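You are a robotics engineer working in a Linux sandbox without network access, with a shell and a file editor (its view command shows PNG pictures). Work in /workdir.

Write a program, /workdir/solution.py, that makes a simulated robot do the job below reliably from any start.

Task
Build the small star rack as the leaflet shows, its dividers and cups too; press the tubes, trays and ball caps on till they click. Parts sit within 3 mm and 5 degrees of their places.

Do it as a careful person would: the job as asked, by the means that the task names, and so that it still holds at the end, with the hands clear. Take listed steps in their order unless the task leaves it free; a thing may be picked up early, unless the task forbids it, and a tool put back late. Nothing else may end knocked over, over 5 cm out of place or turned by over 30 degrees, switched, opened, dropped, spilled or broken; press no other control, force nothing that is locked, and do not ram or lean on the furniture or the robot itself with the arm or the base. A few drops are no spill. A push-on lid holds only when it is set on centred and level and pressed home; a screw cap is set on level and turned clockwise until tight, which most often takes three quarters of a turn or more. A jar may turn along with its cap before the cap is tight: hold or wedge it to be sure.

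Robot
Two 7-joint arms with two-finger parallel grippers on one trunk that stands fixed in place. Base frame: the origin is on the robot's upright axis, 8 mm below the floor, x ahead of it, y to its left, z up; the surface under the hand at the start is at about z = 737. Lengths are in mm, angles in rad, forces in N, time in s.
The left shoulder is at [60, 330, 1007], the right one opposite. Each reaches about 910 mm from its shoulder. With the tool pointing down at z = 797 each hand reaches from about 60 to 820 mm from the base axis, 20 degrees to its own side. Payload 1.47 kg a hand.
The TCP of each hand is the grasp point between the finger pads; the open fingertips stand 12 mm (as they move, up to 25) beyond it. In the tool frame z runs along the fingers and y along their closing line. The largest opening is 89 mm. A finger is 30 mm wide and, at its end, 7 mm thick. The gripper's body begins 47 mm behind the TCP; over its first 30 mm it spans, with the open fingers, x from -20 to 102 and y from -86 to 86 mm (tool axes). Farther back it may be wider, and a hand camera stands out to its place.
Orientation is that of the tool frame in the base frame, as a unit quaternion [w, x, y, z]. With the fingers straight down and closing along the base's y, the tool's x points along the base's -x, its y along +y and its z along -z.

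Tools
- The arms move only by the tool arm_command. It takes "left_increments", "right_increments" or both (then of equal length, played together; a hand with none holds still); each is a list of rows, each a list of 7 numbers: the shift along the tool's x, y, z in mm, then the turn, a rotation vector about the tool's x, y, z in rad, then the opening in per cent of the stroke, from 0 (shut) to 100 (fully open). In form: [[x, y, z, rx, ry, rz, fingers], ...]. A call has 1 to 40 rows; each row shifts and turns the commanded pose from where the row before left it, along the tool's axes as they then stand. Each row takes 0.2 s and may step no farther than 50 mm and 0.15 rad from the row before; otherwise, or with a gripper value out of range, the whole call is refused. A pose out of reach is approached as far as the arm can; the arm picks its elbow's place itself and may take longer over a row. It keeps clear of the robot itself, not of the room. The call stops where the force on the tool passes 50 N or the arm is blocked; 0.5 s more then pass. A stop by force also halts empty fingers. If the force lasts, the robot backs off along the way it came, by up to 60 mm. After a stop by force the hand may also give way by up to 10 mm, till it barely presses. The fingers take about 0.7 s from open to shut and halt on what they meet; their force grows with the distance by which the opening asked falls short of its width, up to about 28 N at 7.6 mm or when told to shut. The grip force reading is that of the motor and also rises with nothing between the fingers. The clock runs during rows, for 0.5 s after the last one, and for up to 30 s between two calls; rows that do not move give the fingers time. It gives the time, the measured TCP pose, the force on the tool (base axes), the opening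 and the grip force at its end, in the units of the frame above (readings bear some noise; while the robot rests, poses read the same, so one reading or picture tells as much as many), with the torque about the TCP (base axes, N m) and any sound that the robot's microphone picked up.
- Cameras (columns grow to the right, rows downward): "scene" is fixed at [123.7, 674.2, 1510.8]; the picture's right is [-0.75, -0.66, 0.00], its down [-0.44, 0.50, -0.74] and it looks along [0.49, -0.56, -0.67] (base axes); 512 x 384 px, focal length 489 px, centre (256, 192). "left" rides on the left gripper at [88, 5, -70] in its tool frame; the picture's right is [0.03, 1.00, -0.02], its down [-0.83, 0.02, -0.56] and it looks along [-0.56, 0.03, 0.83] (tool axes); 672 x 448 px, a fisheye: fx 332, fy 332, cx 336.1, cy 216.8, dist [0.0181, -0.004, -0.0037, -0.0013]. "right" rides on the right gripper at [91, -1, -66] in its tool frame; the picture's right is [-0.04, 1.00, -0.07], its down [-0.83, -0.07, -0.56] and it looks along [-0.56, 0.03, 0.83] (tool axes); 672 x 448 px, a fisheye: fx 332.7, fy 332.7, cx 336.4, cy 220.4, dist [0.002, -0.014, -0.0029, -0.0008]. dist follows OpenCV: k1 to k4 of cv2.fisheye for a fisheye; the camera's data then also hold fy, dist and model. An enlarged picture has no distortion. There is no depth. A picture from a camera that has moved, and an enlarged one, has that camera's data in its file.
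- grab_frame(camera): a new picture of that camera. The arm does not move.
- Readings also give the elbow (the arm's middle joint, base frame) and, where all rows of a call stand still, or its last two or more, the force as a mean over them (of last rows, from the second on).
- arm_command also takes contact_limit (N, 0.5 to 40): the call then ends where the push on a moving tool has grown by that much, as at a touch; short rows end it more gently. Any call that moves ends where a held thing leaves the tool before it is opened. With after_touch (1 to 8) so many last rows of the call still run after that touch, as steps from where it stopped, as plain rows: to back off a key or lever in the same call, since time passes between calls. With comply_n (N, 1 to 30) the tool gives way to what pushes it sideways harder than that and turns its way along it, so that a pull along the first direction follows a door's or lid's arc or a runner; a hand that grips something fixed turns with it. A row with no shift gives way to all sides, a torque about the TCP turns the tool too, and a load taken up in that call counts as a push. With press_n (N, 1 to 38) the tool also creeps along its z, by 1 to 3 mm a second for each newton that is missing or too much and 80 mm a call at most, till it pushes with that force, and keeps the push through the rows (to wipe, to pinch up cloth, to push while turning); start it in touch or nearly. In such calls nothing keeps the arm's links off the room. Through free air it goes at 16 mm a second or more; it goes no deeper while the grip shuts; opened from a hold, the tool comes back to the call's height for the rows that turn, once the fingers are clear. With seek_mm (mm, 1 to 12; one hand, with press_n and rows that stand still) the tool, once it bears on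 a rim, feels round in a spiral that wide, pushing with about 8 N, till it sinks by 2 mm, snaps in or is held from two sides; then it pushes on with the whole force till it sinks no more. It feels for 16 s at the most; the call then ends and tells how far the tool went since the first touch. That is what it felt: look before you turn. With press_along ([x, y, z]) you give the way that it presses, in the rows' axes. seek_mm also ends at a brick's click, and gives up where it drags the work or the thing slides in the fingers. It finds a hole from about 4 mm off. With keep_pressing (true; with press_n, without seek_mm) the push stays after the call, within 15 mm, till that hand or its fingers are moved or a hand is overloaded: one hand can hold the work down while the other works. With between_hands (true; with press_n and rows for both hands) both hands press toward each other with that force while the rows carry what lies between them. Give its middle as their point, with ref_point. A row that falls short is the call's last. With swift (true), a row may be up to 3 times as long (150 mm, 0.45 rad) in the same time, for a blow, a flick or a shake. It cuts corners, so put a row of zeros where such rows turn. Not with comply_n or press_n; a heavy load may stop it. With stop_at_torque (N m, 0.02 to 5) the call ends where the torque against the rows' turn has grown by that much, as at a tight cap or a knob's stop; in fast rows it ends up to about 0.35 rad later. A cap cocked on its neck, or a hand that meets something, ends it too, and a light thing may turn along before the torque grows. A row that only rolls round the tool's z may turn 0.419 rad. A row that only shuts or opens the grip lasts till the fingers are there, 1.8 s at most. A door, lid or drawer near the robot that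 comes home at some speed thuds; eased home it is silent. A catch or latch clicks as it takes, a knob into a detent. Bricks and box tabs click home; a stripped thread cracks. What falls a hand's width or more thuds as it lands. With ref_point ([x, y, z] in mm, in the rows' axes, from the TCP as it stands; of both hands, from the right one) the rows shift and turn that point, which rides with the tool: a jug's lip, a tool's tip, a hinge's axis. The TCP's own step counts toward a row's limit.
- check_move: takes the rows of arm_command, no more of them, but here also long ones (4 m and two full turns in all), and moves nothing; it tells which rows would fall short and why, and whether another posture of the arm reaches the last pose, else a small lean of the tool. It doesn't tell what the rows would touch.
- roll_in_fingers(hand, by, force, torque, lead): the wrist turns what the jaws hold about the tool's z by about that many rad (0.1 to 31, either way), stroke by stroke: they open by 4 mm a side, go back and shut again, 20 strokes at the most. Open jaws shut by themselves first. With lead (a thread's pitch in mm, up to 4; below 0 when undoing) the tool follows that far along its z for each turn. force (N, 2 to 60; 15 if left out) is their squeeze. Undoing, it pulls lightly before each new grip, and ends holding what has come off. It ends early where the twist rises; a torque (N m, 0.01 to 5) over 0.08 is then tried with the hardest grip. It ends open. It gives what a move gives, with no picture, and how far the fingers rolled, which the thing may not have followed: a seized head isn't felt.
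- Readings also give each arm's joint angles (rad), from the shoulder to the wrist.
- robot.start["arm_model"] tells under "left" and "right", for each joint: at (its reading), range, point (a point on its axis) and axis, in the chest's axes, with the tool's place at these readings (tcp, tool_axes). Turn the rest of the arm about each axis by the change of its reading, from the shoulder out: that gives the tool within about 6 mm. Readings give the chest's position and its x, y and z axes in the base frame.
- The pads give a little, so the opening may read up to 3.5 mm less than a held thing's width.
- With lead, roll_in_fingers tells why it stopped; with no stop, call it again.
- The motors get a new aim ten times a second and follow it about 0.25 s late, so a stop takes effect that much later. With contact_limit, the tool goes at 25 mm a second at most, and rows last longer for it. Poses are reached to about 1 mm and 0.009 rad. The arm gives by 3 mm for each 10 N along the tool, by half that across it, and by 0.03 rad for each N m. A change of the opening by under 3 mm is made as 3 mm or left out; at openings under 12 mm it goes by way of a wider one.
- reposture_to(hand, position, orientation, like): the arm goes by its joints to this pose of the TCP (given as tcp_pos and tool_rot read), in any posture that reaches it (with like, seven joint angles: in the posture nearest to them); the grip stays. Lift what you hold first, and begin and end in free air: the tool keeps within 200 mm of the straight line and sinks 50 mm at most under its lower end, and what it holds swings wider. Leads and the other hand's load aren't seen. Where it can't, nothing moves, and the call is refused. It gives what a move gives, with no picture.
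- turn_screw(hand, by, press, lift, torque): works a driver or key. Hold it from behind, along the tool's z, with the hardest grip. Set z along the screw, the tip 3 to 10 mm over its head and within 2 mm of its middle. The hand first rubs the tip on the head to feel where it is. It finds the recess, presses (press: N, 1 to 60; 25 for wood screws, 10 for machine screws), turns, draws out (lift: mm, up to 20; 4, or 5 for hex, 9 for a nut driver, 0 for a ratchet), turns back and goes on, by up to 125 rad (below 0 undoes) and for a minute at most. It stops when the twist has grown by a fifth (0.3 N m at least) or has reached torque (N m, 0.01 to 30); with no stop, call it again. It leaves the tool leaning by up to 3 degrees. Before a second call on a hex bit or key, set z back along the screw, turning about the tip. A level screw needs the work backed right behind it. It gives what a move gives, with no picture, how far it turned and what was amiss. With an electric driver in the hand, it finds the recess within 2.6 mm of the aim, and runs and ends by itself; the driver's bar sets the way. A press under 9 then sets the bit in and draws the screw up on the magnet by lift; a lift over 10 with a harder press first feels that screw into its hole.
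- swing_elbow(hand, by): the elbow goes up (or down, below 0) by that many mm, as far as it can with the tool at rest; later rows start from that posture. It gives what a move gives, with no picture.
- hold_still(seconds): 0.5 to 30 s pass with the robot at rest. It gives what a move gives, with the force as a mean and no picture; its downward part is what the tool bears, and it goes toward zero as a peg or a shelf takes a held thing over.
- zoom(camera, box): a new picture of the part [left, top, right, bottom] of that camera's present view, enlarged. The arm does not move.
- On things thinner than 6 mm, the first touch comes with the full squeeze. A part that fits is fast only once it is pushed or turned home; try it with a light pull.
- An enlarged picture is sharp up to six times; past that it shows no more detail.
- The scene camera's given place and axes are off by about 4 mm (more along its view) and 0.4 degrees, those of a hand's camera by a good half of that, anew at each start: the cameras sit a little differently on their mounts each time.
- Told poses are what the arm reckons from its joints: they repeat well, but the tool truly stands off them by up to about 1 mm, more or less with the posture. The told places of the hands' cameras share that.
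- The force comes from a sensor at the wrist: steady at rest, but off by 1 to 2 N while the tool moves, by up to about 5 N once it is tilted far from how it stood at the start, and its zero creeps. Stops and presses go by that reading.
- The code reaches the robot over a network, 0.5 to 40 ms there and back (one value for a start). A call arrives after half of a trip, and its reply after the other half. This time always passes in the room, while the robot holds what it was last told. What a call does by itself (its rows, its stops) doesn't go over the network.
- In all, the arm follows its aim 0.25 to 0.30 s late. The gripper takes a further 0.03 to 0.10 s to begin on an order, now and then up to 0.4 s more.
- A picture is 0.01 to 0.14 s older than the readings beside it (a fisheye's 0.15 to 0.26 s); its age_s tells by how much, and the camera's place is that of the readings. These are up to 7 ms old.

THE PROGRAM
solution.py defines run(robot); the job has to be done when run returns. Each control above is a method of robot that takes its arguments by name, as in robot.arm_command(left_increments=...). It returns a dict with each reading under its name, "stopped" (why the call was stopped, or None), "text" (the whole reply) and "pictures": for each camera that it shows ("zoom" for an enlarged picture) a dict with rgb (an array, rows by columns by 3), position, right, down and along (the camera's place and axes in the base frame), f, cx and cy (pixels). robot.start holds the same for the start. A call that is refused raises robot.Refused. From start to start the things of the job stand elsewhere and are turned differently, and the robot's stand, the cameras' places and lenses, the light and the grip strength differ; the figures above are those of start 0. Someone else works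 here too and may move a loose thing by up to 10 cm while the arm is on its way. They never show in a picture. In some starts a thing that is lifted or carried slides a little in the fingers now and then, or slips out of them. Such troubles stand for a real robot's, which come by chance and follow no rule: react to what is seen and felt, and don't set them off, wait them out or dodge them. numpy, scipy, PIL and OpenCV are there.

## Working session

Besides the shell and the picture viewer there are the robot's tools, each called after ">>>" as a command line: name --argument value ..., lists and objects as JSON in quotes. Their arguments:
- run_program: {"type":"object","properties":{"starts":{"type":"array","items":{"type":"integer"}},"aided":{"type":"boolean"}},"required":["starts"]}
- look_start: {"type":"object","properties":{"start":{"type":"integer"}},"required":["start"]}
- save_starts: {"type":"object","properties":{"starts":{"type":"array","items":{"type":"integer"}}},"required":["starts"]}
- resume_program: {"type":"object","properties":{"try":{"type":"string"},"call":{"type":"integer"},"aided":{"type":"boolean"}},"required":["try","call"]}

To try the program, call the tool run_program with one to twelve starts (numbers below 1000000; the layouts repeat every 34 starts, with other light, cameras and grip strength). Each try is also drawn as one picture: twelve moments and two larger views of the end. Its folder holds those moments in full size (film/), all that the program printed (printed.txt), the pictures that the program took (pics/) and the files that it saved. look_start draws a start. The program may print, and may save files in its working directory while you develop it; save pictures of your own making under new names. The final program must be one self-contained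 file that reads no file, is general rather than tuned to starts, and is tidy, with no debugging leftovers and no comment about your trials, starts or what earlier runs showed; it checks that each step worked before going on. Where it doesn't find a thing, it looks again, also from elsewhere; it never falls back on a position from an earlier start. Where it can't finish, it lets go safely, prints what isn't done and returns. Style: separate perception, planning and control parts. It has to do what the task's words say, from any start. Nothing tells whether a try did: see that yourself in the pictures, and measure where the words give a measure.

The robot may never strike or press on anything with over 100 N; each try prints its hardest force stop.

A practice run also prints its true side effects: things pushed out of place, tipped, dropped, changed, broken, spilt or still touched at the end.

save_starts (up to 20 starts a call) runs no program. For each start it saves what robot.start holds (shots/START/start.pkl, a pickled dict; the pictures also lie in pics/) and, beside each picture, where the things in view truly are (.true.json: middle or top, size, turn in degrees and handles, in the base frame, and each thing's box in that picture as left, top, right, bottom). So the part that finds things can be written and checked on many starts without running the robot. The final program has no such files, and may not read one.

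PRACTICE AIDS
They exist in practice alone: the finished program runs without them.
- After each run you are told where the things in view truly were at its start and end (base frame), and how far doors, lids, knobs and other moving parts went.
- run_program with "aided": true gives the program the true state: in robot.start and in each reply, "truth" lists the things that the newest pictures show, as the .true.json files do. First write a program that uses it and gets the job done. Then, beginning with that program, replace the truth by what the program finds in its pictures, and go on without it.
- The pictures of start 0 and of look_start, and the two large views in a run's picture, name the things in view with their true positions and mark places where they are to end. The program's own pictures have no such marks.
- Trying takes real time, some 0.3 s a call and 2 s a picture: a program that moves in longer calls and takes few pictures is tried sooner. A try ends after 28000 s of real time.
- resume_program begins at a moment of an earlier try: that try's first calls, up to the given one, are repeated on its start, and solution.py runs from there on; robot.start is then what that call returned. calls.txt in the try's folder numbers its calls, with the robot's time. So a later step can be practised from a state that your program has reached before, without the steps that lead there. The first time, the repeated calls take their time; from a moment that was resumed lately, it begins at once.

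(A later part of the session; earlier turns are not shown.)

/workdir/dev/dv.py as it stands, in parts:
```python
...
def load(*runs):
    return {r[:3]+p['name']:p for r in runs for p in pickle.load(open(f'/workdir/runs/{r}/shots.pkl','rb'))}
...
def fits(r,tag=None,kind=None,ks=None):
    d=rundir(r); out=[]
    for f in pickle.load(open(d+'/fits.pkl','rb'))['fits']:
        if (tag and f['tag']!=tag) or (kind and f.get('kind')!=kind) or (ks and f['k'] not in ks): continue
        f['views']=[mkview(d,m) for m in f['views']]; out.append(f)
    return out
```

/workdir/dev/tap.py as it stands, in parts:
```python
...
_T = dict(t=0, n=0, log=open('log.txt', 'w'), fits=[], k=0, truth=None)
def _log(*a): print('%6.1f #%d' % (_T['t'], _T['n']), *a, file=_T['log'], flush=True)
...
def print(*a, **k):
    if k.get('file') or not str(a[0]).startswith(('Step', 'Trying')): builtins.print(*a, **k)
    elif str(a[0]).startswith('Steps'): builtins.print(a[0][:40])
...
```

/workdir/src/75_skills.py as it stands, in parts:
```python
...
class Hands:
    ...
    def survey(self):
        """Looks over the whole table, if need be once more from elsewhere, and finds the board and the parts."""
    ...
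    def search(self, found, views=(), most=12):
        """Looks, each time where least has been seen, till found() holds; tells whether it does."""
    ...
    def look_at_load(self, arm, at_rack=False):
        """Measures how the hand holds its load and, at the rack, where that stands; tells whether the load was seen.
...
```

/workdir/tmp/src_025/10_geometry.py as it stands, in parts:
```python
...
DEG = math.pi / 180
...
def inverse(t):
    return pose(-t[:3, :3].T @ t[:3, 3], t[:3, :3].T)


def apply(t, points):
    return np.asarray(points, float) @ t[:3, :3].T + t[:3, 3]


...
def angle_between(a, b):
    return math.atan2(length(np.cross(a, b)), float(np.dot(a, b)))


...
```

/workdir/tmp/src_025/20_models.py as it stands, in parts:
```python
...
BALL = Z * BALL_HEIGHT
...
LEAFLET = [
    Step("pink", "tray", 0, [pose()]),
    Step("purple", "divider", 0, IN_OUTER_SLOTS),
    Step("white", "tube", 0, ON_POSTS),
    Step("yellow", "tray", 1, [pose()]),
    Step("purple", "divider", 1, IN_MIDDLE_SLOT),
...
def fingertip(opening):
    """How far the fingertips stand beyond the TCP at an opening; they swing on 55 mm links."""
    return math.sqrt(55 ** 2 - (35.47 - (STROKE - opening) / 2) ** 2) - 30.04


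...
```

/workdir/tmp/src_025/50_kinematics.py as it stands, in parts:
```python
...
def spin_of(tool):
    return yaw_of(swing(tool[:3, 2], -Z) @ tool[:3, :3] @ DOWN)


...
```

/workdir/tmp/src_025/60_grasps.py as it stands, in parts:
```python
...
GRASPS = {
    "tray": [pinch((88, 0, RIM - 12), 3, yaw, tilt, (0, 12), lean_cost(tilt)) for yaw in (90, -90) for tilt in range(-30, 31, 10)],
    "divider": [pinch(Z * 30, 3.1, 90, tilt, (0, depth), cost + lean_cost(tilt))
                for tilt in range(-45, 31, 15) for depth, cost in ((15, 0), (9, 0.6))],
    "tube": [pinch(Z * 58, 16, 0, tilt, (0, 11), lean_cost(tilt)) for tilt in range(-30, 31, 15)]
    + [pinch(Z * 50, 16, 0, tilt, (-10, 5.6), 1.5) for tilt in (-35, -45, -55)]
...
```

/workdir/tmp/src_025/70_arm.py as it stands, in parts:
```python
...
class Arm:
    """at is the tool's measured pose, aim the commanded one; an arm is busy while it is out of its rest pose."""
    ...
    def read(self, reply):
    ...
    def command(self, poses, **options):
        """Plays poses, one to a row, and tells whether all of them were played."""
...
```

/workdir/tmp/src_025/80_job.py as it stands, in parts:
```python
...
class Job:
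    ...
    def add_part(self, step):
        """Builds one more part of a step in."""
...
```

```bash
cd /workdir && cat dev/t_slip.py; python dev/t_slip.py 25 | cut -c1-250 | head -60
```

```text
import glob,re,numpy as np,sys,collections
for d in sorted(glob.glob('/workdir/runs/0*_start*/log.txt')):
    r=int(d.split('/')[3][:3])
    if r<int(sys.argv[1]): continue
    out=[]; t0=None; n=0; kind=None; first=True
    for l in open(d):
        w=l.split()
        if len(w)<3 or not w[1].startswith('#'): continue
        t=float(w[0])
        if 'pick?' in l and 'grasp' in l: kind=w[4]+re.search(r'grasp (\d+)',l)[1]
        if re.search(r'opening 0 ->',l) : t0=t; n+=1; first=True
        if 'left the tool' in l: out.append('%s OUT@%.0f+%.1f'%(kind,t,t-t0))
        m=re.search(r'held (\w+) .* moved \[([^\]]*)\] r\[([^\]]*)\]',l)
        if m and t0:
            p=np.array(m[2].split(),float); a=np.array(m[3].split(),float)
            if np.abs(p).max()>(3.5 if first else 2.5) or np.abs(a).max()>(12 if first else 5): out.append('%s@%.0f+%.1f %s%s'%(kind,t,t-t0,p.round().astype(int),a.round().astype(int)))
            first=False
    if out: print(d.split('/')[3],n,re.sub(' +',' ','; '.join(out))[:400])
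025_start1 17 cap18@90+10.1 [0 0 2][-175 2 -22]; tube1@223+11.9 [-4 0 4][0 2 0]; tray10 OUT@371+1.7; divider8 OUT@670+4.7
025_start11 27 cap28@88+8.2 [0 0 0][ -6 -12 -1]; cap11@674+7.8 [0 1 0][33 -1 51]; cap18@767+27.6 [ 0 0 -3][176 1 25]; cap10 OUT@797+6.5; cap29@856+11.9 [-3 0 2][ -9 92 -36]; cap10@890+8.4 [-1 1 0][32 0 67]; cap30@968+9.0 [ 2 -1 1][ 46 135 13]; cap11@
025_start12 18 cap1@648+6.7 [0 0 0][ -4 -1 -18]; cap14@722+8.2 [0 0 0][24 1 16]; cap11@774+8.0 [ 0 -1 0][-26 2 -40]
025_start2 24 cap20@95+7.9 [ 0 -1 1][-87 1 11]; tube2@218+6.3 [-7 0 6][1 3 0]; tube2@296+83.6 [ 6 0 -6][ 0 -3 0]; divider6@773+8.3 [0 0 5][0 0 0]; cap11@818+9.3 [-1 -2 1][-57 0 -86]; cap13 OUT@877+6.7; cap12@907+8.4 [ 2 1 -2][19 -4 24]; cap13@975+10.
025_start3 21 cap30@86+7.1 [-2 -1 -1][-11 36 4]; divider6@426+7.2 [-3 0 0][0 0 0]; cap11@690+9.3 [ 0 -1 0][-33 0 -53]; cap14@742+8.1 [ 0 -2 0][-57 0 -36]; cap14@749+14.8 [-1 0 1][ 8 -3 5]; cap13 OUT@800+8.1; cap18@872+13.4 [0 0 2][-169 0 -19]; cap11@
025_start5 31 cap21@93+7.7 [-1 1 1][25 1 -3]; cap10 OUT@674+6.2; cap11@710+13.2 [-3 2 2][ 67 -1 100]; cap29@822+2.6 [-2 0 1][-5 14 1]; cap29@827+7.8 [-5 -1 0][-18 83 20]; cap11@862+8.5 [-1 -2 0][-29 4 -50]; cap15@934+10.3 [1 4 2][84 2 32]; cap10 OUT@
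025_start7 17 divider6@381+7.1 [0 0 6][0 0 0]; cap12@668+9.6 [-1 2 0][50 1 58]; cap12@674+15.7 [ 3 0 -3][-1 8 2]; cap17@722+9.6 [ 0 1 -1][-102 2 63]; cap17@729+16.3 [-1 0 -2][ -10 -168 3]
```

```bash
cd /workdir && for s in 2 3 5 7 11 12; do echo "start $s"; awk '/pick\? white cap/ && !/None/ {p=$0} /opening 0 ->/ && p {sub(/.*\] /,"",p); g=p" open "$6; p=""; t=$1} /SET_DOWN|SEAT/ && g {m=$3} /left the tool/ && g {print "  ",t,g,m,"DROP",$1,$6,$7; g=""} /   opening [1-9]/ && g {print "  ",t,g,m,"ok"; g=""}' runs/025_start$s/log.txt; done
```

```text
start 2
   86.9 left grasp 20 w21 lean 0 slant -0.00 cost 1.8 open 20.1 SET_DOWN ok
   808.9 left grasp 11 w21 lean 49 slant 0.00 cost 2.1 open 20.1 SEAT ok
   869.9 right grasp 13 w21 lean 33 slant -0.00 cost 2.5 open 20.1 SEAT DROP 876.6 row 14
   898.8 left grasp 12 w21 lean 41 slant -0.00 cost 2.5 open 20.1 SEAT ok
   964.5 left grasp 13 w21 lean 33 slant 0.00 cost 3.7 open 20.1 SEAT ok
   1044.2 right grasp 13 w21 lean 33 slant 0.00 cost 6.7 open 20.1 SEAT ok
start 3
   78.4 right grasp 30 w30 lean 3 slant 0.06 cost 4.1 open 29.2 SET_DOWN ok
   680.2 left grasp 11 w21 lean 49 slant 0.00 cost 1.8 open 19.9 SEAT ok
   733.9 left grasp 14 w21 lean 25 slant -0.00 cost 4.9 open 19.9 SEAT ok
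   792.0 right grasp 13 w21 lean 2 slant -0.00 cost 9.9 open 19.9 SEAT DROP 800.1 row 19
   859.0 left grasp 18 w21 lean 0 slant -0.00 cost 2.6 open 19.9 SET_DOWN ok
   897.3 left grasp 11 w21 lean 49 slant 0.00 cost 2.0 open 19.9 SEAT ok
start 5
   84.9 left grasp 21 w21 lean 15 slant -0.26 cost 9.6 open 20.5 SET_DOWN ok
   668.2 right grasp 10 w21 lean 57 slant -0.00 cost 2.1 open 20.1 SEAT DROP 674.4 row 11
   696.9 right grasp 11 w21 lean 49 slant -0.00 cost 4.1 open 20.1 SEAT ok
   752.1 right grasp 11 w21 lean 16 slant -0.19 cost 4.1 open 20.8 SEAT ok
   819.6 left grasp 29 w30 lean 15 slant 0.06 cost 4.3 open 29.0 SET_DOWN ok
   853.0 left grasp 11 w21 lean 49 slant -0.00 cost 2.0 open 20.1 SEAT ok
   923.6 right grasp 15 w21 lean 13 slant 0.00 cost 3.1 open 20.1 SET_DOWN ok
   958.6 right grasp 10 w21 lean 57 slant 0.00 cost 2.3 open 20.1 SEAT DROP 964.4 row 9
   987.1 right grasp 20 w21 lean 0 slant 0.00 cost 1.3 open 20.1 SET_DOWN ok
   1023.2 right grasp 10 w21 lean 57 slant -0.00 cost 2.4 open 20.1 SEAT DROP 1029.2 row 10
   1052.7 right grasp 28 w30 lean 14 slant 0.03 cost 4.0 open 29.0 SET_DOWN ok
   1085.7 right grasp 10 w21 lean 57 slant -0.00 cost 2.4 open 20.1 SEAT DROP 1091.2 row 7
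   1111.1 right grasp 13 w21 lean 33 slant 0.00 cost 4.4 open 20.1 SEAT ok
start 7
   658.6 left grasp 12 w21 lean 41 slant -0.00 cost 3.3 open 19.9 SEAT ok
   712.5 right grasp 17 w21 lean 27 slant 0.00 cost 3.5 open 19.9 SEAT ok
start 11
   80.0 right grasp 28 w30 lean 3 slant -0.06 cost 5.0 open 29.2 SET_DOWN ok
   666.0 right grasp 11 w21 lean 49 slant 0.00 cost 1.7 open 20.0 SEAT ok
   739.5 right grasp 18 w21 lean 0 slant -0.00 cost 2.7 open 20.0 SET_DOWN ok
   790.5 right grasp 10 w21 lean 57 slant -0.00 cost 1.7 open 20.0 SEAT DROP 797.0 row 12
   844.6 right grasp 29 w30 lean 59 slant 0.03 cost 7.1 open 29.2 SET_DOWN ok
   881.2 right grasp 10 w21 lean 57 slant -0.00 cost 1.7 open 20.0 SEAT ok
   959.4 right grasp 30 w30 lean 16 slant 0.06 cost 5.3 open 29.5 SET_DOWN ok
   992.9 right grasp 11 w21 lean 49 slant 0.00 cost 2.3 open 20.0 SEAT ok
   1044.0 right grasp 28 w30 lean 15 slant -0.06 cost 4.5 open 28.8 SET_DOWN ok
   1100.4 right grasp 10 w21 lean 57 slant -0.00 cost 2.2 open 20.0 SEAT ok
start 12
   641.1 left grasp 1 w21 lean 12 slant -0.00 cost 0.5 open 20.4 SEAT ok
   713.8 left grasp 14 w21 lean 25 slant 0.00 cost 4.2 open 20.0 SEAT ok
   765.7 right grasp 11 w21 lean 49 slant -0.00 cost 3.7 open 20.0 SEAT ok
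```

```bash
cd /workdir && cat > dev/t_ball.py <<'E'
exec(open('/workdir/dev/dv.py').read())
import re
for d in sorted(glob.glob('/workdir/runs/%03d_start*'%int(sys.argv[1]))):
    F={f['k']:f for f in pickle.load(open(d+'/fits.pkl','rb'))['fits']}
    out=None
    for l in open(d+'/log.txt'):
        w=l.split()
        m=re.search(r'pick\? white cap.* (\w+) grasp (\d+) w(\d+) lean (\d+)',l)
        if m: g='%s g%s w%s lean%s'%(m[1][0],m[2],m[3],m[4])
        elif 'pick?' in l: g=None
        if 'opening 0 ->' in l and g: out='%s %s:'%(d.split('start')[-1],g); t0=float(w[0])
        m=re.search(r'held cap f(\d+)',l)
        if m and out:
            f=F[int(m[1])]; v=f['views'][0]; b=apply(inverse(v['tool'])@f['at'],BALL)
            out+=' +%.0f(%.1f,%.1f)'%(float(w[0])-t0,b[0],fingertip(v['opening'])-b[2])
        if out and 'left the tool' in l: print(out,'DROP +%.1f'%(float(w[0])-t0)); out=None
        if out and re.search(r'opening [1-9]',l): print(out); out=None
E
OMP_NUM_THREADS=1 python dev/t_ball.py 25
```

```text
1 r g18 w21 lean0: +3(-0.6,7.1) +10(-0.8,7.0)
11 r g28 w30 lean3: +2(-1.7,5.9) +8(-1.1,6.3)
11 r g11 w21 lean49: +3(-10.1,6.9) +8(-9.6,7.5) +14(-9.4,7.6)
11 r g18 w21 lean0: +2(-1.1,6.9) +28(-0.8,12.2)
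11 r g10 w21 lean57: +2(-10.5,6.5) DROP +6.5
11 r g29 w30 lean59: +3(-10.1,6.0) +12(-11.1,5.2)
11 r g10 w21 lean57: +2(-10.0,7.0) +8(-10.2,6.9) +15(-9.6,7.4)
11 r g30 w30 lean16: +3(8.9,6.4) +9(8.8,5.9)
11 r g11 w21 lean49: +2(-9.3,5.8) +8(-8.6,6.4) +15(-8.6,6.5)
11 r g28 w30 lean15: +3(-1.6,4.1) +16(-1.5,4.5)
11 r g10 w21 lean57: +2(-9.6,6.8) +11(-9.0,7.5) +17(-8.8,7.7)
12 l g1 w21 lean12: +3(0.5,13.3) +7(-0.0,12.9) +13(-0.0,12.9)
12 l g14 w21 lean25: +3(-9.8,6.3) +8(-9.4,6.8) +15(-9.3,6.8)
12 r g11 w21 lean49: +3(-9.7,7.1) +8(-9.4,7.4) +16(-9.2,7.5)
2 l g20 w21 lean0: +3(-0.4,6.8) +8(-0.4,6.9)
2 l g11 w21 lean49: +3(-9.5,5.6) +9(-9.2,5.8) +16(-9.3,5.7)
2 r g13 w21 lean33: +3(-7.6,5.8) DROP +6.7
2 l g12 w21 lean41: +3(-9.4,5.3) +8(-7.1,7.6) +15(-7.2,7.5)
2 l g13 w21 lean33: +3(-8.6,5.2) +11(-8.1,5.6) +17(-8.4,5.5)
2 r g13 w21 lean33: +3(-9.8,4.6) +9(-8.0,6.0) +22(-8.0,6.0) +29(-8.7,5.5)
3 r g30 w30 lean3: +3(-1.7,4.2) +7(-1.7,4.2)
3 l g11 w21 lean49: +3(-9.4,6.2) +9(-9.1,6.5) +16(-9.0,6.6)
3 l g14 w21 lean25: +3(-10.0,5.9) +8(-9.4,6.7) +15(-10.1,6.2)
3 r g13 w21 lean2: +3(-9.9,8.2) DROP +8.1
3 l g18 w21 lean0: +3(1.0,6.8) +13(1.1,6.7)
3 l g11 w21 lean49: +3(-9.4,5.6) +9(-9.1,5.8) +15(-9.1,5.8)
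5 l g21 w21 lean15: +3(-0.1,2.8) +8(-0.7,2.3)
5 r g10 w21 lean57: +3(-10.8,5.4) DROP +6.2
5 r g11 w21 lean49: +3(-10.1,4.3) +13(-9.6,4.9) +20(-9.5,5.0)
5 r g11 w21 lean16: +3(-9.9,4.7) +7(-9.4,5.4) +16(-9.1,5.5)
5 l g29 w30 lean15: +3(-2.2,4.1) +8(-1.5,4.7)
5 l g11 w21 lean49: +3(-10.6,5.0) +8(-10.6,5.2) +17(-10.4,5.3)
5 r g15 w21 lean13: +3(-11.2,3.5) +10(-8.9,5.3)
5 r g10 w21 lean57: +3(-10.4,6.2) DROP +5.8
5 r g20 w21 lean0: +3(-0.6,7.1) +9(-0.8,7.0)
5 r g10 w21 lean57: +3(-8.2,6.0) DROP +6.0
5 r g28 w30 lean14: +3(0.2,5.8) +8(-1.0,4.7)
5 r g10 w21 lean57: +2(-10.8,6.0) DROP +5.5
5 r g13 w21 lean33: +3(-8.9,4.7) +8(-7.9,5.9) +17(-7.7,6.0) +25(-8.7,5.5)
7 l g12 w21 lean41: +3(-10.7,6.2) +10(-10.3,6.8) +16(-6.9,9.3)
7 r g17 w21 lean27: +3(8.2,7.4) +10(8.2,7.5) +16(8.4,7.8)
```

```bash
cd /workdir && ./lg 25 5 660 690 all | cut -c1-140 | head -22;  ./lg 25 5 1078 1101 all | cut -c1-140 | head -22; grep site runs/025_start5/log.txt
```

```text
 660.8 #485 go r 13 [490 -144.8 851.7] tilt 49 spin -29 err [0.7 -0.4 0.2] r[0.1 0.1 0.2] q3 0.3
 660.8 #487 refit white cap f92 True s0.94 [466.8 -131.4 752.4] tilt 83 moved [-0.3 0.5 -0.] r[0 0 0.6]
 660.8 #487 pick? white cap [478 -137 754.] right grasp 10 w21 lean 57 slant -0.00 cost 2.1
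 663.3 #488 go r 3 [491.5 -144.5 850.3] tilt 57 spin -28 err [0.2 0.3 -0.3] r[0.3 -0.1 -0.] q3 0.3
 667.3 #489 feel r 5.0 left 0.0 off [0 0.5 1.1] r[0.2 -0.2 -0.] F [-0.8 -1.4 0.1]
 668.2 #490 opening 0 -> 20.1 F [-0.7 -1.4 -0.1]
 670.8 #491 go r 9 [491.1 -144.7 852.5] tilt 56 spin -28 err [-0.2 0.1 0.3] r[0.2 -0.2 -0.] q3 0.4
 670.8 #493 held cap f93 s0.91 n148 moved [-2.3 -0.1 1.4] r[2.3 0.5 4.4]
 670.8 #493 SEAT
 674.4 #495 HEARD thud
 674.4 #495 STOP stopped in row 11 (right hand): the held thing left the tool; the commanded pose is now the measured one
 674.4 #495 RECOVER the white cap is not in the right hand
 674.4 #495 == STEP 9 white cap cpu 67
 674.4 #495 SEARCH
 678.0 #497 go r 13 [516.3 -159.6 982.9] tilt 26 spin -90 err [0.3 -0.2 -0.2] r[0.1 0.1 0.] q3 0.3
 678.0 #498 find f94 white cap [650 -43 754.] t82 missing {}
 678.0 #498 SEARCH
 682.1 #500 go r 7 [653.8 -110.5 861.7] tilt 26 spin -90 err [0.2 0.6 0.4] r[0.1 -0.1 -0.] q3 0.3
 682.1 #502 refit white cap f95 True s0.94 [655.1 -33.5 752.4] tilt 83 moved [0.7 -2.8 0.2] r[-44.6 -110.1 10.7]
 682.1 #502 pick? white cap [650 -45 754.] right grasp 11 w21 lean 49 slant -0.00 cost 4.1
 690.0 #504 go r 29 [643.9 -56.6 851.2] tilt 48 spin -115 err [-0.3 0 -0.3] r[-0.2 0 0.2] q3 0.6
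 690.0 #506 refit white cap f96 True s0.92 [654.6 -33.5 752.4] tilt 83 moved [-0.5 0 0.] r[0 0 -0.2]
1078.8 #755 go r 10 [590.5 -171 850.7] tilt 56 spin -57 err [0.5 0.5 0.1] r[0 -0.4 -0.] q3 0.7
1078.8 #757 refit white cap f141 True s0.89 [575.6 -147.5 752.4] tilt 83 moved [0.5 0.3 0.] r[0 0 -0.9]
1078.8 #757 pick? white cap [582 -158 754.] right grasp 10 w21 lean 57 slant -0.00 cost 2.4
1080.7 #758 go r 1 [590.5 -171 850.7] tilt 56 spin -58 err [0.4 0.4 0.1] r[-0.2 0.2 0.2] q3 0.7
1084.7 #759 feel r 5.0 left 0.0 off [-0.4 0.8 0.9] r[0.1 -0.3 -0.3] F [-1 -0.4 -0.2]
1085.7 #760 opening 0 -> 20.1 F [-1 -0.3 0.1]
1088.2 #761 go r 9 [589.8 -171.3 853.] tilt 56 spin -58 err [-0.3 0.1 0.8] r[0.1 -0.3 -0.3] q3 0.7
1088.2 #763 held cap f142 s0.92 n148 moved [-2.3 0 0.8] r[3.5 -1.4 4.3]
1088.2 #763 SEAT
1091.2 #765 HEARD thud
1091.2 #765 STOP stopped in row 7 (right hand): the held thing left the tool; the commanded pose is now the measured one
1091.2 #765 RECOVER the white cap is not in the right hand
1091.2 #765 == STEP 9 white cap cpu 141
1091.2 #765 SEARCH
1093.6 #767 go r 7 [574.2 -202 983.6] tilt 25 spin -90 err [-0.4 -0.5 0.5] r[-0.1 0 -0.2] q3 0.7
1093.6 #768 find f143 white cap [621 -241 754.] t82 missing {}
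1093.6 #768 SEARCH
1097.0 #770 go r 7 [625.1 -309.6 861.1] tilt 25 spin -90 err [0.5 -0.3 -0.1] r[-0.1 0.1 0.] q3 0.5
1097.0 #772 refit white cap f144 True s0.92 [628.2 -251.7 752.4] tilt 83 moved [1.1 0.1 0.2] r[57.7 -104 -12.9]
1097.0 #772 pick? white cap [622 -241 754.] right grasp 12 w21 lean 41 slant 0.00 cost 4.4
  39.6 #27 site [515.6  57.7 744. ] r[-0.  0. 88.] from [574.5 120.  742.4] r[ -1.3   0.8 -89.6] board [493.8  78.4 744. ] r[-0.  0. -2.]
```

```bash
cd /workdir && for r in 16 18 19 20 21 22 23 24; do echo run $r; OMP_NUM_THREADS=1 python dev/t_ball.py $r 2>&1 | cut -c1-100 | grep -v "w30\|w28"; done
```

```text
run 16
run 18
run 19
10 r g3 w21 lean20: DROP +1.7
10 r g7 w21 lean33: +3(-10.8,6.3) +9(-11.0,6.3) +15(-11.1,6.3) +23(-9.2,7.6)
10 l g7 w21 lean33: +3(-8.1,6.6) +7(-7.7,7.0) +9(-7.7,6.9) +15(-7.7,7.0) +22(-7.7,7.0) +29(-7.6,7.0)
10 r g5 w21 lean49: +3(-10.1,6.3) +8(-9.3,8.2)
10 r g22 w21 lean21: +3(9.4,5.7) +6(9.3,5.7)
10 l g7 w21 lean33: +3(-8.1,5.8) +9(-8.3,5.8)
10 r g5 w21 lean49: +4(-8.6,6.0) +9(-8.0,6.6) +18(-8.2,6.5) +25(-8.0,6.7)
10 l g14 w21 lean0: +3(0.1,8.1) +8(-0.8,7.5)
10 l g4 w21 lean57: +3(-8.7,6.8) +8(-7.1,8.2)
3 r g8 w21 lean24: +3(-8.5,5.9) +11(-7.9,6.8)
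3 l g12 w21 lean0: +3(0.9,7.0) +11(0.9,7.0)
3 l g4 w21 lean57: +3(-8.3,6.8) +7(-8.0,7.1)
3 l g12 w21 lean0: +3(0.1,7.1) +8(0.6,9.9)
3 l g5 w21 lean49: +3(-8.2,6.1) +7(-7.9,6.4)
4 l g11 w21 lean27: +3(8.7,7.8) +8(8.4,7.4)
4 r g23 w26 lean36:
4 r g14 w21 lean0: +3(-0.7,7.6) +10(-0.4,7.8)
4 r g5 w21 lean49: +3(-8.8,6.4) +8(-8.5,6.8)
4 l g22 w21 lean7: +3(9.3,6.6) +8(9.1,6.3)
4 r g5 w21 lean49: +4(-8.2,5.7) +8(-7.9,6.1)
4 r g22 w26 lean36:
4 r g24 w21 lean22: +3(-10.7,6.0) +7(-10.5,6.1)
4 l g5 w21 lean49: +3(-9.7,7.1) +7(-9.5,7.6)
5 l g4 w21 lean57: +3(-9.7,5.9) +9(-9.7,6.1)
5 l g4 w21 lean57: +3(-8.4,6.7) +11(-8.2,7.0)
5 r g7 w21 lean33: +3(-9.2,6.4) +7(-9.3,6.5)
6 l g2 w21 lean0: +4(-0.4,8.6) +9(-0.8,8.5)
6 l g8 w21 lean25: +3(-8.3,7.4) +10(-8.0,7.5)
6 r g8 w21 lean25: +3(-9.5,6.7) +8(-8.9,7.3)
6 l g14 w21 lean0: +3(-0.6,8.8) +9(-1.0,8.3)
6 l g4 w21 lean57: +3(-8.4,6.7) +8(-8.0,7.0)
7 l g6 w21 lean41: +3(-9.0,5.8) +19(-8.2,6.6)
7 r g11 w21 lean27: +3(8.1,6.5) +9(5.5,7.6) +15(-5.5,-5.2) +18(-5.5,-4.2) +36(-5.8,-6.1)
7 l g8 w21 lean24: +3(-10.0,6.6) DROP +6.4
7 l g5 w21 lean13: +3(-8.9,5.2) +7(-8.1,6.0)
8 r g2 w21 lean0: +3(-0.7,8.7) +7(-0.4,9.1) +13(-0.3,9.2)
8 r g8 w21 lean25: +3(-8.9,5.3) +8(-8.2,5.9) +14(-8.2,5.9) +21(-8.1,6.1)
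8 r g7 w21 lean33: +3(-9.3,6.4) +27(-7.8,7.6)
8 r g12 w21 lean0: +3(0.6,7.8) +6(0.5,7.6)
8 l g5 w21 lean49: +4(-8.6,5.9) +17(-8.4,6.1)
9 l g5 w21 lean49: +3(-7.8,5.5) +8(-7.6,5.8)
9 l g11 w21 lean27: +3(7.7,6.3) +9(7.5,6.1) +16(7.6,6.2) +23(7.5,6.0)
9 r g8 w21 lean24: +4(-6.9,5.7) +8(-6.7,5.7) +15(-6.7,5.8)
9 l g7 w21 lean33: +3(-7.5,6.5) +8(-7.4,6.8)
run 20
run 21
run 22
run 23
run 24
```

```bash
cd /workdir && grep "STEP 9" runs/025_start5/log.txt | head -2; cat > tmp/x.py <<'E'
def _build(job):
    h = job.hands; h.survey()
    old = Arm.follow
    def follow(arm, poses):
        if arm.load and len(poses) > 12:
            for k in range(0, len(poses), 2):
                try: arm.command(poses[k:k + 2])
                finally: _log('row', k + 2, arm.at[:3, 3], 'tilt %d spin %d' % (angle_between(arm.at[:3, 2], -Z) / DEG, spin_of(arm.at) / DEG), 'F', arm.force, 'open', arm.opening, _T['reply'][arm.side + '_gripper_force'], arm.joints)
                h.look_at_load(arm); b = apply(arm.load.held, BALL); _log('   ball %.1f %.1f' % (b[0], fingertip(arm.opening) - b[2]))
            raise RuntimeError('end')
        old(arm, poses)
    Arm.follow = follow
    job.add_part(LEAFLET[8])
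Job.build = _build
Job.leave = lambda s: None
E
./mkres 25 5 483 tmp/x.py
```

```text
 643.5 #477 == STEP 9 white cap cpu 62
 674.4 #495 == STEP 9 white cap cpu 67
states at [27, 65, 86, 107, 141, 175, 209, 243, 275, 296, 329, 359, 390, 424, 450, 477, 495, 536, 577, 640, 681, 723, 765, 817, 828, 854]
```

```bash
cd /workdir && ./mkres 25 5 477 tmp/x.py
```

```text
(no output)
```

>>> resume_program --try "025_start5" --call 477

```text
start 5: the program ran to its end; ended at 680 s after 29 calls; force stops 0; side effects: none; picture: runs/027_start5/film.png
truly, at the start (base frame, mm): pink star tray middle [576.0, 120.0, 773.0], turned -90.0 degrees; purple divider middle [412.0, 156.0, 765.0], turned -24.0 degrees; purple divider middle [335.0, 147.0, 765.0], turned -7.0 degrees; purple divider middle [420.0, 26.0, 765.0], turned 178.0 degrees; purple divider middle [356.0, 1.0, 765.0], turned 148.0 degrees; purple hanging cup middle [392.0, 339.0, 766.0], turned -179.0 degrees; purple hanging cup middle [322.0, -213.0, 766.0], turned 98.0 degrees; yellow star tray middle [589.0, 350.0, 773.0], turned -1.0 degrees; orange star tray middle [593.0, -219.0, 773.0], turned -53.0 degrees; white tube middle [462.0, 253.0, 778.0], turned 171.0 degrees; white tube middle [429.0, -256.0, 778.0], turned -115.0 degrees; white tube middle [455.0, 391.0, 778.0], turned -91.0 degrees; white tube middle [416.0, -210.0, 778.0], turned 176.0 degrees; blue tube middle [451.0, -101.0, 778.0], turned -39.0 degrees; blue tube middle [429.0, -147.0, 778.0], turned 49.0 degrees; blue tube middle [466.0, 439.0, 778.0], turned 122.0 degrees
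truly, at the end (base frame, mm): pink star tray middle [514.0, 57.0, 773.0], turned -93.0 degrees; purple divider middle [513.0, 17.0, 781.0], turned -93.0 degrees; purple divider middle [514.0, 57.0, 993.0], turned -92.0 degrees; purple divider middle [516.0, 97.0, 781.0], turned -93.0 degrees; purple divider middle [515.0, 57.0, 887.0], turned 87.0 degrees; purple hanging cup middle [392.0, 339.0, 766.0], turned -179.0 degrees; purple hanging cup middle [322.0, -213.0, 766.0], turned 98.0 degrees; yellow star tray middle [514.0, 57.0, 880.0], turned -93.0 degrees; orange star tray middle [514.0, 57.0, 986.0], turned -93.0 degrees; white tube middle [578.0, 142.0, 827.0], turned 155.0 degrees; white tube middle [450.0, -28.0, 827.0], turned -85.0 degrees; white tube middle [458.0, 148.0, 827.0], turned -121.0 degrees; white tube middle [570.0, -34.0, 827.0], turned -171.0 degrees; blue tube middle [570.0, -34.0, 933.0], turned -114.0 degrees; blue tube middle [450.0, -28.0, 933.0], turned 63.0 degrees; blue tube middle [458.0, 148.0, 933.0], turned 76.0 degrees
Stopped: the white cap is not in the right hand.
Steps not done: 9 (white cap), 10 (purpl
wall 49 sim 680 cpu 8 calls 29
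```

```bash
cd /workdir && d=$(ls -d runs/* | tail -1); echo $d; cat $d/log.txt | grep -v "held cap\|^ *File\|~~\|^    [a-z]" | cut -c1-160 | sed -E 's/ +/ /g'
```

```text
runs/027_start5
 644.6 #1 hold_still {'seconds': 0.5}
 645.6 #2 hold_still {'seconds': 0.5}
 645.6 #2 == STEP 9 white cap cpu 1
 645.6 #2 SEARCH
 651.4 #3 go l 18 [ 559. 480. 1114.3] tilt 26 spin -90 err [-1. 0. -0.7] r[ 0.2 -0.1 -0.2] q3 0.2
 652.7 #4 opening 88.8 -> 88.4 F [-0.2 0.5 0.4]
 658.6 #6 go r 25 [ 479.2 -207.2 861.3] tilt 26 spin -90 err [ 0.3 0.1 -0.1] r[ 0.1 -0.1 -0. ] q3 0.2
 658.6 #8 refit white cap f1 True s0.93 [ 467.2 -131.8 752.4] tilt 83 moved [2.4 0.6 0. ] r[ 0. -0. 1.]
 658.6 #8 pick? white cap [ 478. -138. 754.] right grasp 11 w21 lean 49 slant 0.00 cost 2.2
 663.0 #10 go r 13 [ 489.9 -144.3 851.4] tilt 48 spin -29 err [ 0.5 -0. -0.1] r[ 0.1 -0.1 0.1] q3 0.3
 663.0 #12 refit white cap f2 True s0.92 [ 466.9 -131.1 752.4] tilt 83 moved [-0.3 0.7 0. ] r[-0. 0. 0.2]
 663.0 #12 pick? white cap [ 478. -137. 754.] right grasp 10 w21 lean 57 slant -0.00 cost 2.1
 665.5 #13 go r 3 [ 492. -144.8 850.8] tilt 57 spin -28 err [ 0.7 -0.1 0.2] r[0.1 0.1 0.3] q3 0.3
 669.4 #14 feel r 5.0 left 0.0 off [-0.1 1. 0.4] r[ 0. -0. 0.2] F [-0.7 -0.6 -0.1]
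 670.4 #15 opening 0 -> 20.1 F [-0.5 -0.7 -0.1]
 673.0 #16 go r 9 [ 491.4 -144.2 852.6] tilt 56 spin -28 err [0.1 0.5 0.4] r[ 0. -0. 0.2] q3 0.4
 673.0 #18 SEAT
 674.8 #20 row 2 [ 493.9 -140. 866.9] tilt 54 spin -28 F [-0.6 -1.4 -0.1] open 20.1 28.2 [-0.1 0.8 0.4 1.4 0.4 1.7 -2.5]
 674.8 #22 ball -10.7 5.8
 676.6 #23 row 4 [ 495.8 -135.4 886. ] tilt 52 spin -26 F [-0.5 -1.4 -0.3] open 20.1 28.0 [-0.1 0.7 0.4 1.5 0.4 1.7 -2.5]
 676.6 #25 ball -10.9 5.9
 678.3 #26 row 6 [ 507.1 -116.4 954.7] tilt 40 spin -22 F [-0.4 -0.5 -0.2] open 20.1 27.2 [-0.1 0.5 0.4 1.5 0.3 1.6 -2.5]
 678.3 #28 ball -10.5 6.1
 680.2 #29 HEARD thud
 680.2 #29 STOP stopped in row 2 (right hand): the held thing left the tool; the commanded pose is now the measured one
 680.2 #29 row 8 [ 517.1 -98.4 1010.6] tilt 26 spin -18 F [-0.9 -1. 0.6] open 0.0 20.5 [-0.1 0.3 0.4 1.6 0.3 1.5 -2.5]
```

```bash
cd /workdir && cp tmp/x.py tmp/x0.py && cat >> tmp/x.py <<'E'
GRASPS['cap'] = GRASPS['cap'][12:13]
E
./mkres 25 5 477 tmp/x.py; cat > lr <<'E'
#!/bin/bash
# log of the last run
d=$(ls -d /workdir/runs/* | tail -1); echo $d; cat $d/log.txt | grep -v "^ *File\|~~\|^    [a-z]\|hold_still\|SEARCH" | sed -E 's/ +/ /g; s/\[ /[/g; s/ \]/]/g; s/-0\. /0 /g; s/([0-9])\. /\1 /g' | cut -c1-${W:-150}
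E
chmod +x lr
```

```text
(no output)
```

>>> resume_program --try "025_start5" --call 477

```text
start 5: the program ran to its end; ended at 702 s after 70 calls; force stops 0; side effects: mini ball1 is still touched; picture: runs/028_start5/film.png
truly, at the start (base frame, mm): pink star tray middle [576.0, 120.0, 773.0], turned -90.0 degrees; purple divider middle [412.0, 156.0, 765.0], turned -24.0 degrees; purple divider middle [335.0, 147.0, 765.0], turned -7.0 degrees; purple divider middle [420.0, 26.0, 765.0], turned 178.0 degrees; purple divider middle [356.0, 1.0, 765.0], turned 148.0 degrees; purple hanging cup middle [392.0, 339.0, 766.0], turned -179.0 degrees; purple hanging cup middle [322.0, -213.0, 766.0], turned 98.0 degrees; yellow star tray middle [589.0, 350.0, 773.0], turned -1.0 degrees; orange star tray middle [593.0, -219.0, 773.0], turned -53.0 degrees; white tube middle [462.0, 253.0, 778.0], turned 171.0 degrees; white tube middle [429.0, -256.0, 778.0], turned -115.0 degrees; white tube middle [455.0, 391.0, 778.0], turned -91.0 degrees; white tube middle [416.0, -210.0, 778.0], turned 176.0 degrees; blue tube middle [451.0, -101.0, 778.0], turned -39.0 degrees; blue tube middle [429.0, -147.0, 778.0], turned 49.0 degrees; blue tube middle [466.0, 439.0, 778.0], turned 122.0 degrees
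truly, at the end (base frame, mm): pink star tray middle [514.0, 57.0, 773.0], turned -93.0 degrees; purple divider middle [513.0, 17.0, 781.0], turned -93.0 degrees; purple divider middle [514.0, 57.0, 993.0], turned -92.0 degrees; purple divider middle [516.0, 97.0, 781.0], turned -93.0 degrees; purple divider middle [515.0, 57.0, 887.0], turned 87.0 degrees; purple hanging cup middle [392.0, 339.0, 766.0], turned -179.0 degrees; purple hanging cup middle [322.0, -213.0, 766.0], turned 98.0 degrees; yellow star tray middle [514.0, 57.0, 880.0], turned -93.0 degrees; orange star tray middle [514.0, 57.0, 986.0], turned -93.0 degrees; white tube middle [578.0, 142.0, 827.0], turned 155.0 degrees; white tube middle [450.0, -28.0, 827.0], turned -85.0 degrees; white tube middle [458.0, 148.0, 827.0], turned -121.0 degrees; white tube middle [570.0, -34.0, 827.0], turned -171.0 degrees; blue tube middle [570.0, -34.0, 933.0], turned -114.0 degrees; blue tube middle [450.0, -28.0, 933.0], turned 63.0 degrees; blue tube middle [458.0, 148.0, 933.0], turned 76.0 degrees
RuntimeError: end
wall 102 sim 702 cpu 18 calls 70
```

```bash
cd /workdir && ./lr | grep "row\|ball\|pick"
```

```text
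 657.9 #8 pick? white cap [478 -138 754.] right grasp 0 w21 lean 41 slant 0.00 cost 2.4
 662.1 #12 pick? white cap [478 -137 754.] right grasp 0 w21 lean 41 slant 0.00 cost 2.4
 673.6 #20 row 2 [490.2 -139.6 869.6] tilt 40 spin -35 F [-0.4 -1.1 0.] open 20.1 27.5 [-0.1 0.5 0.3 1.7 0.3 1.5 -2.4]
 673.6 #22 ball -6.7 6.5
 675.4 #23 row 4 [495.2 -134.6 893.8] tilt 40 spin -49 F [-0.1 -0.9 0.3] open 20.1 28.2 [0 0.5 0.3 1.7 0.4 1.5 -2.1]
 675.4 #25 ball -7.1 6.2
 677.1 #26 row 6 [500.6 -127.7 921.9] tilt 40 spin -64 F [-0.6 -1 -0.1] open 20.1 27.9 [0 0.5 0.3 1.6 0.4 1.5 -1.9]
 677.1 #28 ball -9.8 4.2
 678.9 #29 row 8 [503.5 -124.4 934.8] tilt 40 spin -72 F [-0.5 -1.1 -0.1] open 20.1 27.4 [0 0.5 0.3 1.6 0.4 1.6 -1.8]
 678.9 #31 ball -9.9 4.1
 680.6 #32 row 10 [508.8 -119.8 953.7] tilt 40 spin -86 F [-0.9 -1.5 0.1] open 20.1 27.4 [0 0.4 0.2 1.6 0.5 1.6 -1.5]
 680.6 #34 ball -7.5 5.9
 682.4 #35 row 12 [515.3 -113.3 973.5] tilt 40 spin -102 F [-0.7 -0.9 -0.5] open 20.1 28.0 [0 0.4 0.2 1.6 0.5 1.6 -1.2]
 682.4 #37 ball -7.4 6.1
 684.2 #38 row 14 [521.1 -106.3 993.5] tilt 41 spin -119 F [-0.6 -1.1 -0.1] open 20.1 28.1 [0 0.4 0.2 1.6 0.6 1.6 -1.]
 684.2 #40 ball -6.8 6.5
 686.0 #41 row 16 [527.3 -100 1013.1] tilt 41 spin -135 F [-0.6 -0.6 -0.5] open 20.1 28.0 [0 0.4 0.1 1.6 0.6 1.6 -0.7]
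 686.0 #43 ball -6.6 6.7
 687.8 #44 row 18 [533.4 -93.7 1032.6] tilt 41 spin -152 F [-0.5 -0.6 -0.2] open 20.1 27.7 [0.1 0.3 0.1 1.5 0.6 1.6 -0.4]
 687.8 #46 ball -7.0 6.2
 689.6 #47 row 20 [539.3 -87.7 1050.7] tilt 42 spin -168 F [-0.5 -0.9 -0.3] open 20.1 27.6 [0.1 0.3 0.1 1.5 0.7 1.6 -0.1]
 689.6 #49 ball -7.1 6.4
 691.4 #50 row 22 [545.6 -80.6 1060.6] tilt 43 spin 174 F [-0.4 -0.5 -0.5] open 20.1 28.1 [0.1 0.3 0.1 1.5 0.7 1.6 0.2]
 691.4 #52 ball -7.0 6.4
 693.2 #53 row 24 [552 -74 1065.5] tilt 44 spin 158 F [-0.7 -1 -0.1] open 20.1 28.2 [0.1 0.3 0.1 1.5 0.7 1.5 0.4]
 693.2 #55 ball -6.9 6.6
 695.0 #56 row 26 [557.3 -67.9 1068.4] tilt 45 spin 141 F [-0.6 -0.5 0.2] open 20.1 27.5 [0.1 0.3 0.1 1.5 0.8 1.5 0.7]
 695.0 #58 ball -6.5 6.8
 696.8 #59 row 28 [563.8 -61.5 1068.8] tilt 46 spin 125 F [-0.6 -0.6 -0.2] open 20.1 28.2 [0.2 0.3 0 1.6 0.8 1.4 1.]
 696.8 #61 ball -6.8 6.5
 698.5 #62 row 30 [568.3 -57.3 1066.5] tilt 47 spin 113 F [-0.7 -0.5 0.] open 20.1 27.7 [0.2 0.3 0 1.6 0.8 1.4 1.1]
 698.5 #64 ball -7.0 6.3
 700.3 #65 row 32 [571.4 -54.1 1061.2] tilt 48 spin 105 F [-0.2 -0.8 -0.4] open 20.1 27.8 [0.2 0.3 0 1.6 0.9 1.4 1.3]
 700.3 #67 ball -6.9 6.6
 702.0 #68 row 34 [573.2 -52.5 1057.2] tilt 48 spin 100 F [-0.4 -0.7 -0.6] open 20.1 28.2 [0.2 0.3 0 1.6 0.9 1.3 1.3]
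 702.0 #70 ball -6.7 6.6
```

```bash
cd /workdir && sed 's/            for k in range(0, len(poses), 2):/            poses = resample([arm.aim] + poses, mileage([arm.aim] + poses), 40)\n            for k in range(0, len(poses), 2):/' tmp/x0.py > tmp/x.py; ./mkres 25 5 477 tmp/x.py
```

```text
(no output)
```

>>> resume_program --try "025_start5" --call 477

```text
start 5: the program ran to its end; ended at 687 s after 41 calls; force stops 0; side effects: none; picture: runs/029_start5/film.png
truly, at the start (base frame, mm): pink star tray middle [576.0, 120.0, 773.0], turned -90.0 degrees; purple divider middle [412.0, 156.0, 765.0], turned -24.0 degrees; purple divider middle [335.0, 147.0, 765.0], turned -7.0 degrees; purple divider middle [420.0, 26.0, 765.0], turned 178.0 degrees; purple divider middle [356.0, 1.0, 765.0], turned 148.0 degrees; purple hanging cup middle [392.0, 339.0, 766.0], turned -179.0 degrees; purple hanging cup middle [322.0, -213.0, 766.0], turned 98.0 degrees; yellow star tray middle [589.0, 350.0, 773.0], turned -1.0 degrees; orange star tray middle [593.0, -219.0, 773.0], turned -53.0 degrees; white tube middle [462.0, 253.0, 778.0], turned 171.0 degrees; white tube middle [429.0, -256.0, 778.0], turned -115.0 degrees; white tube middle [455.0, 391.0, 778.0], turned -91.0 degrees; white tube middle [416.0, -210.0, 778.0], turned 176.0 degrees; blue tube middle [451.0, -101.0, 778.0], turned -39.0 degrees; blue tube middle [429.0, -147.0, 778.0], turned 49.0 degrees; blue tube middle [466.0, 439.0, 778.0], turned 122.0 degrees
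truly, at the end (base frame, mm): pink star tray middle [514.0, 57.0, 773.0], turned -93.0 degrees; purple divider middle [513.0, 17.0, 781.0], turned -93.0 degrees; purple divider middle [514.0, 57.0, 993.0], turned -92.0 degrees; purple divider middle [516.0, 97.0, 781.0], turned -93.0 degrees; purple divider middle [515.0, 57.0, 887.0], turned 87.0 degrees; purple hanging cup middle [392.0, 339.0, 766.0], turned -179.0 degrees; purple hanging cup middle [322.0, -213.0, 766.0], turned 98.0 degrees; yellow star tray middle [514.0, 57.0, 880.0], turned -93.0 degrees; orange star tray middle [514.0, 57.0, 986.0], turned -93.0 degrees; white tube middle [578.0, 142.0, 827.0], turned 155.0 degrees; white tube middle [450.0, -28.0, 827.0], turned -85.0 degrees; white tube middle [458.0, 148.0, 827.0], turned -121.0 degrees; white tube middle [570.0, -34.0, 827.0], turned -171.0 degrees; blue tube middle [570.0, -34.0, 933.0], turned -114.0 degrees; blue tube middle [450.0, -28.0, 933.0], turned 63.0 degrees; blue tube middle [458.0, 148.0, 933.0], turned 76.0 degrees
Stopped: the white cap is not in the right hand.
Steps not done: 9 (white cap), 10 (purpl
wall 63 sim 687 cpu 10 calls 41
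```

```bash
cd /workdir && W=100 ./lr | grep "row\|ball\|pick" | paste - - | sed -E 's/\[[-0-9. ]*$//; s/ \[-?0[^]]*\]\t/ /' | cut -c1-170
```

```text
 658.6 #8 pick? white cap [477 -138 754.] right grasp 11 w21 lean 49 slant -0.00 cost 2.2	 663.0 #12 pick? white cap [478 -137 754.] right grasp 10 w21 lean 57 slant -0.0
 674.9 #20 row 2 [493.4 -138 875.1] tilt 53 spin -26 F [-0.7 -1.4 -0.1] open 20.1 27.5 [-0.1 0.7 0.4	 674.9 #22 ball -10.5 6.0
 676.6 #23 row 4 [498.3 -132.6 898.] tilt 50 spin -25 F [-0.7 -1.6 -0.1] open 20.1 27.4 [-0.1 0.7 0.	 676.6 #25 ball -10.3 6.1
 678.4 #26 row 6 [501 -125.5 919.8] tilt 46 spin -23 F [-0.5 -0.9 0.1] open 20.1 28.2 [-0.1 0.6 0.4 	 678.4 #28 ball -10.5 6.1
 680.1 #29 row 8 [504 -120.5 940.] tilt 42 spin -21 F [-0.9 -1.4 -0.1] open 20.1 28.3 [-0.1 0.5 0.4 	 680.1 #31 ball -10.4 6.3
 681.9 #32 row 10 [507.2 -114.6 961.1] tilt 38 spin -19 F [-0.4 -1.2 0.] open 20.1 28.2 [-0.1 0.5 0.	 681.9 #34 ball -10.2 6.4
 683.6 #35 row 12 [510.6 -109.6 980.7] tilt 34 spin -18 F [-0.5 -0.8 -0.3] open 20.1 27.7 [-0.1 0.4 	 683.6 #37 ball -10.1 6.6
 685.3 #38 row 14 [513.3 -103.8 994.9] tilt 30 spin -17 F [-0.3 -1 0.1] open 20.1 27.9 [-0.1 0.4 0.4	 685.3 #40 ball -10.0 6.6
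 687.1 #41 STOP stopped in row 2 (right hand): the held thing left the tool; the commanded pose is n	 687.1 #41 row 16 [516.3 -99.2 1008.8] tilt 27 spin -15 F [-0.2 -0.9 
```

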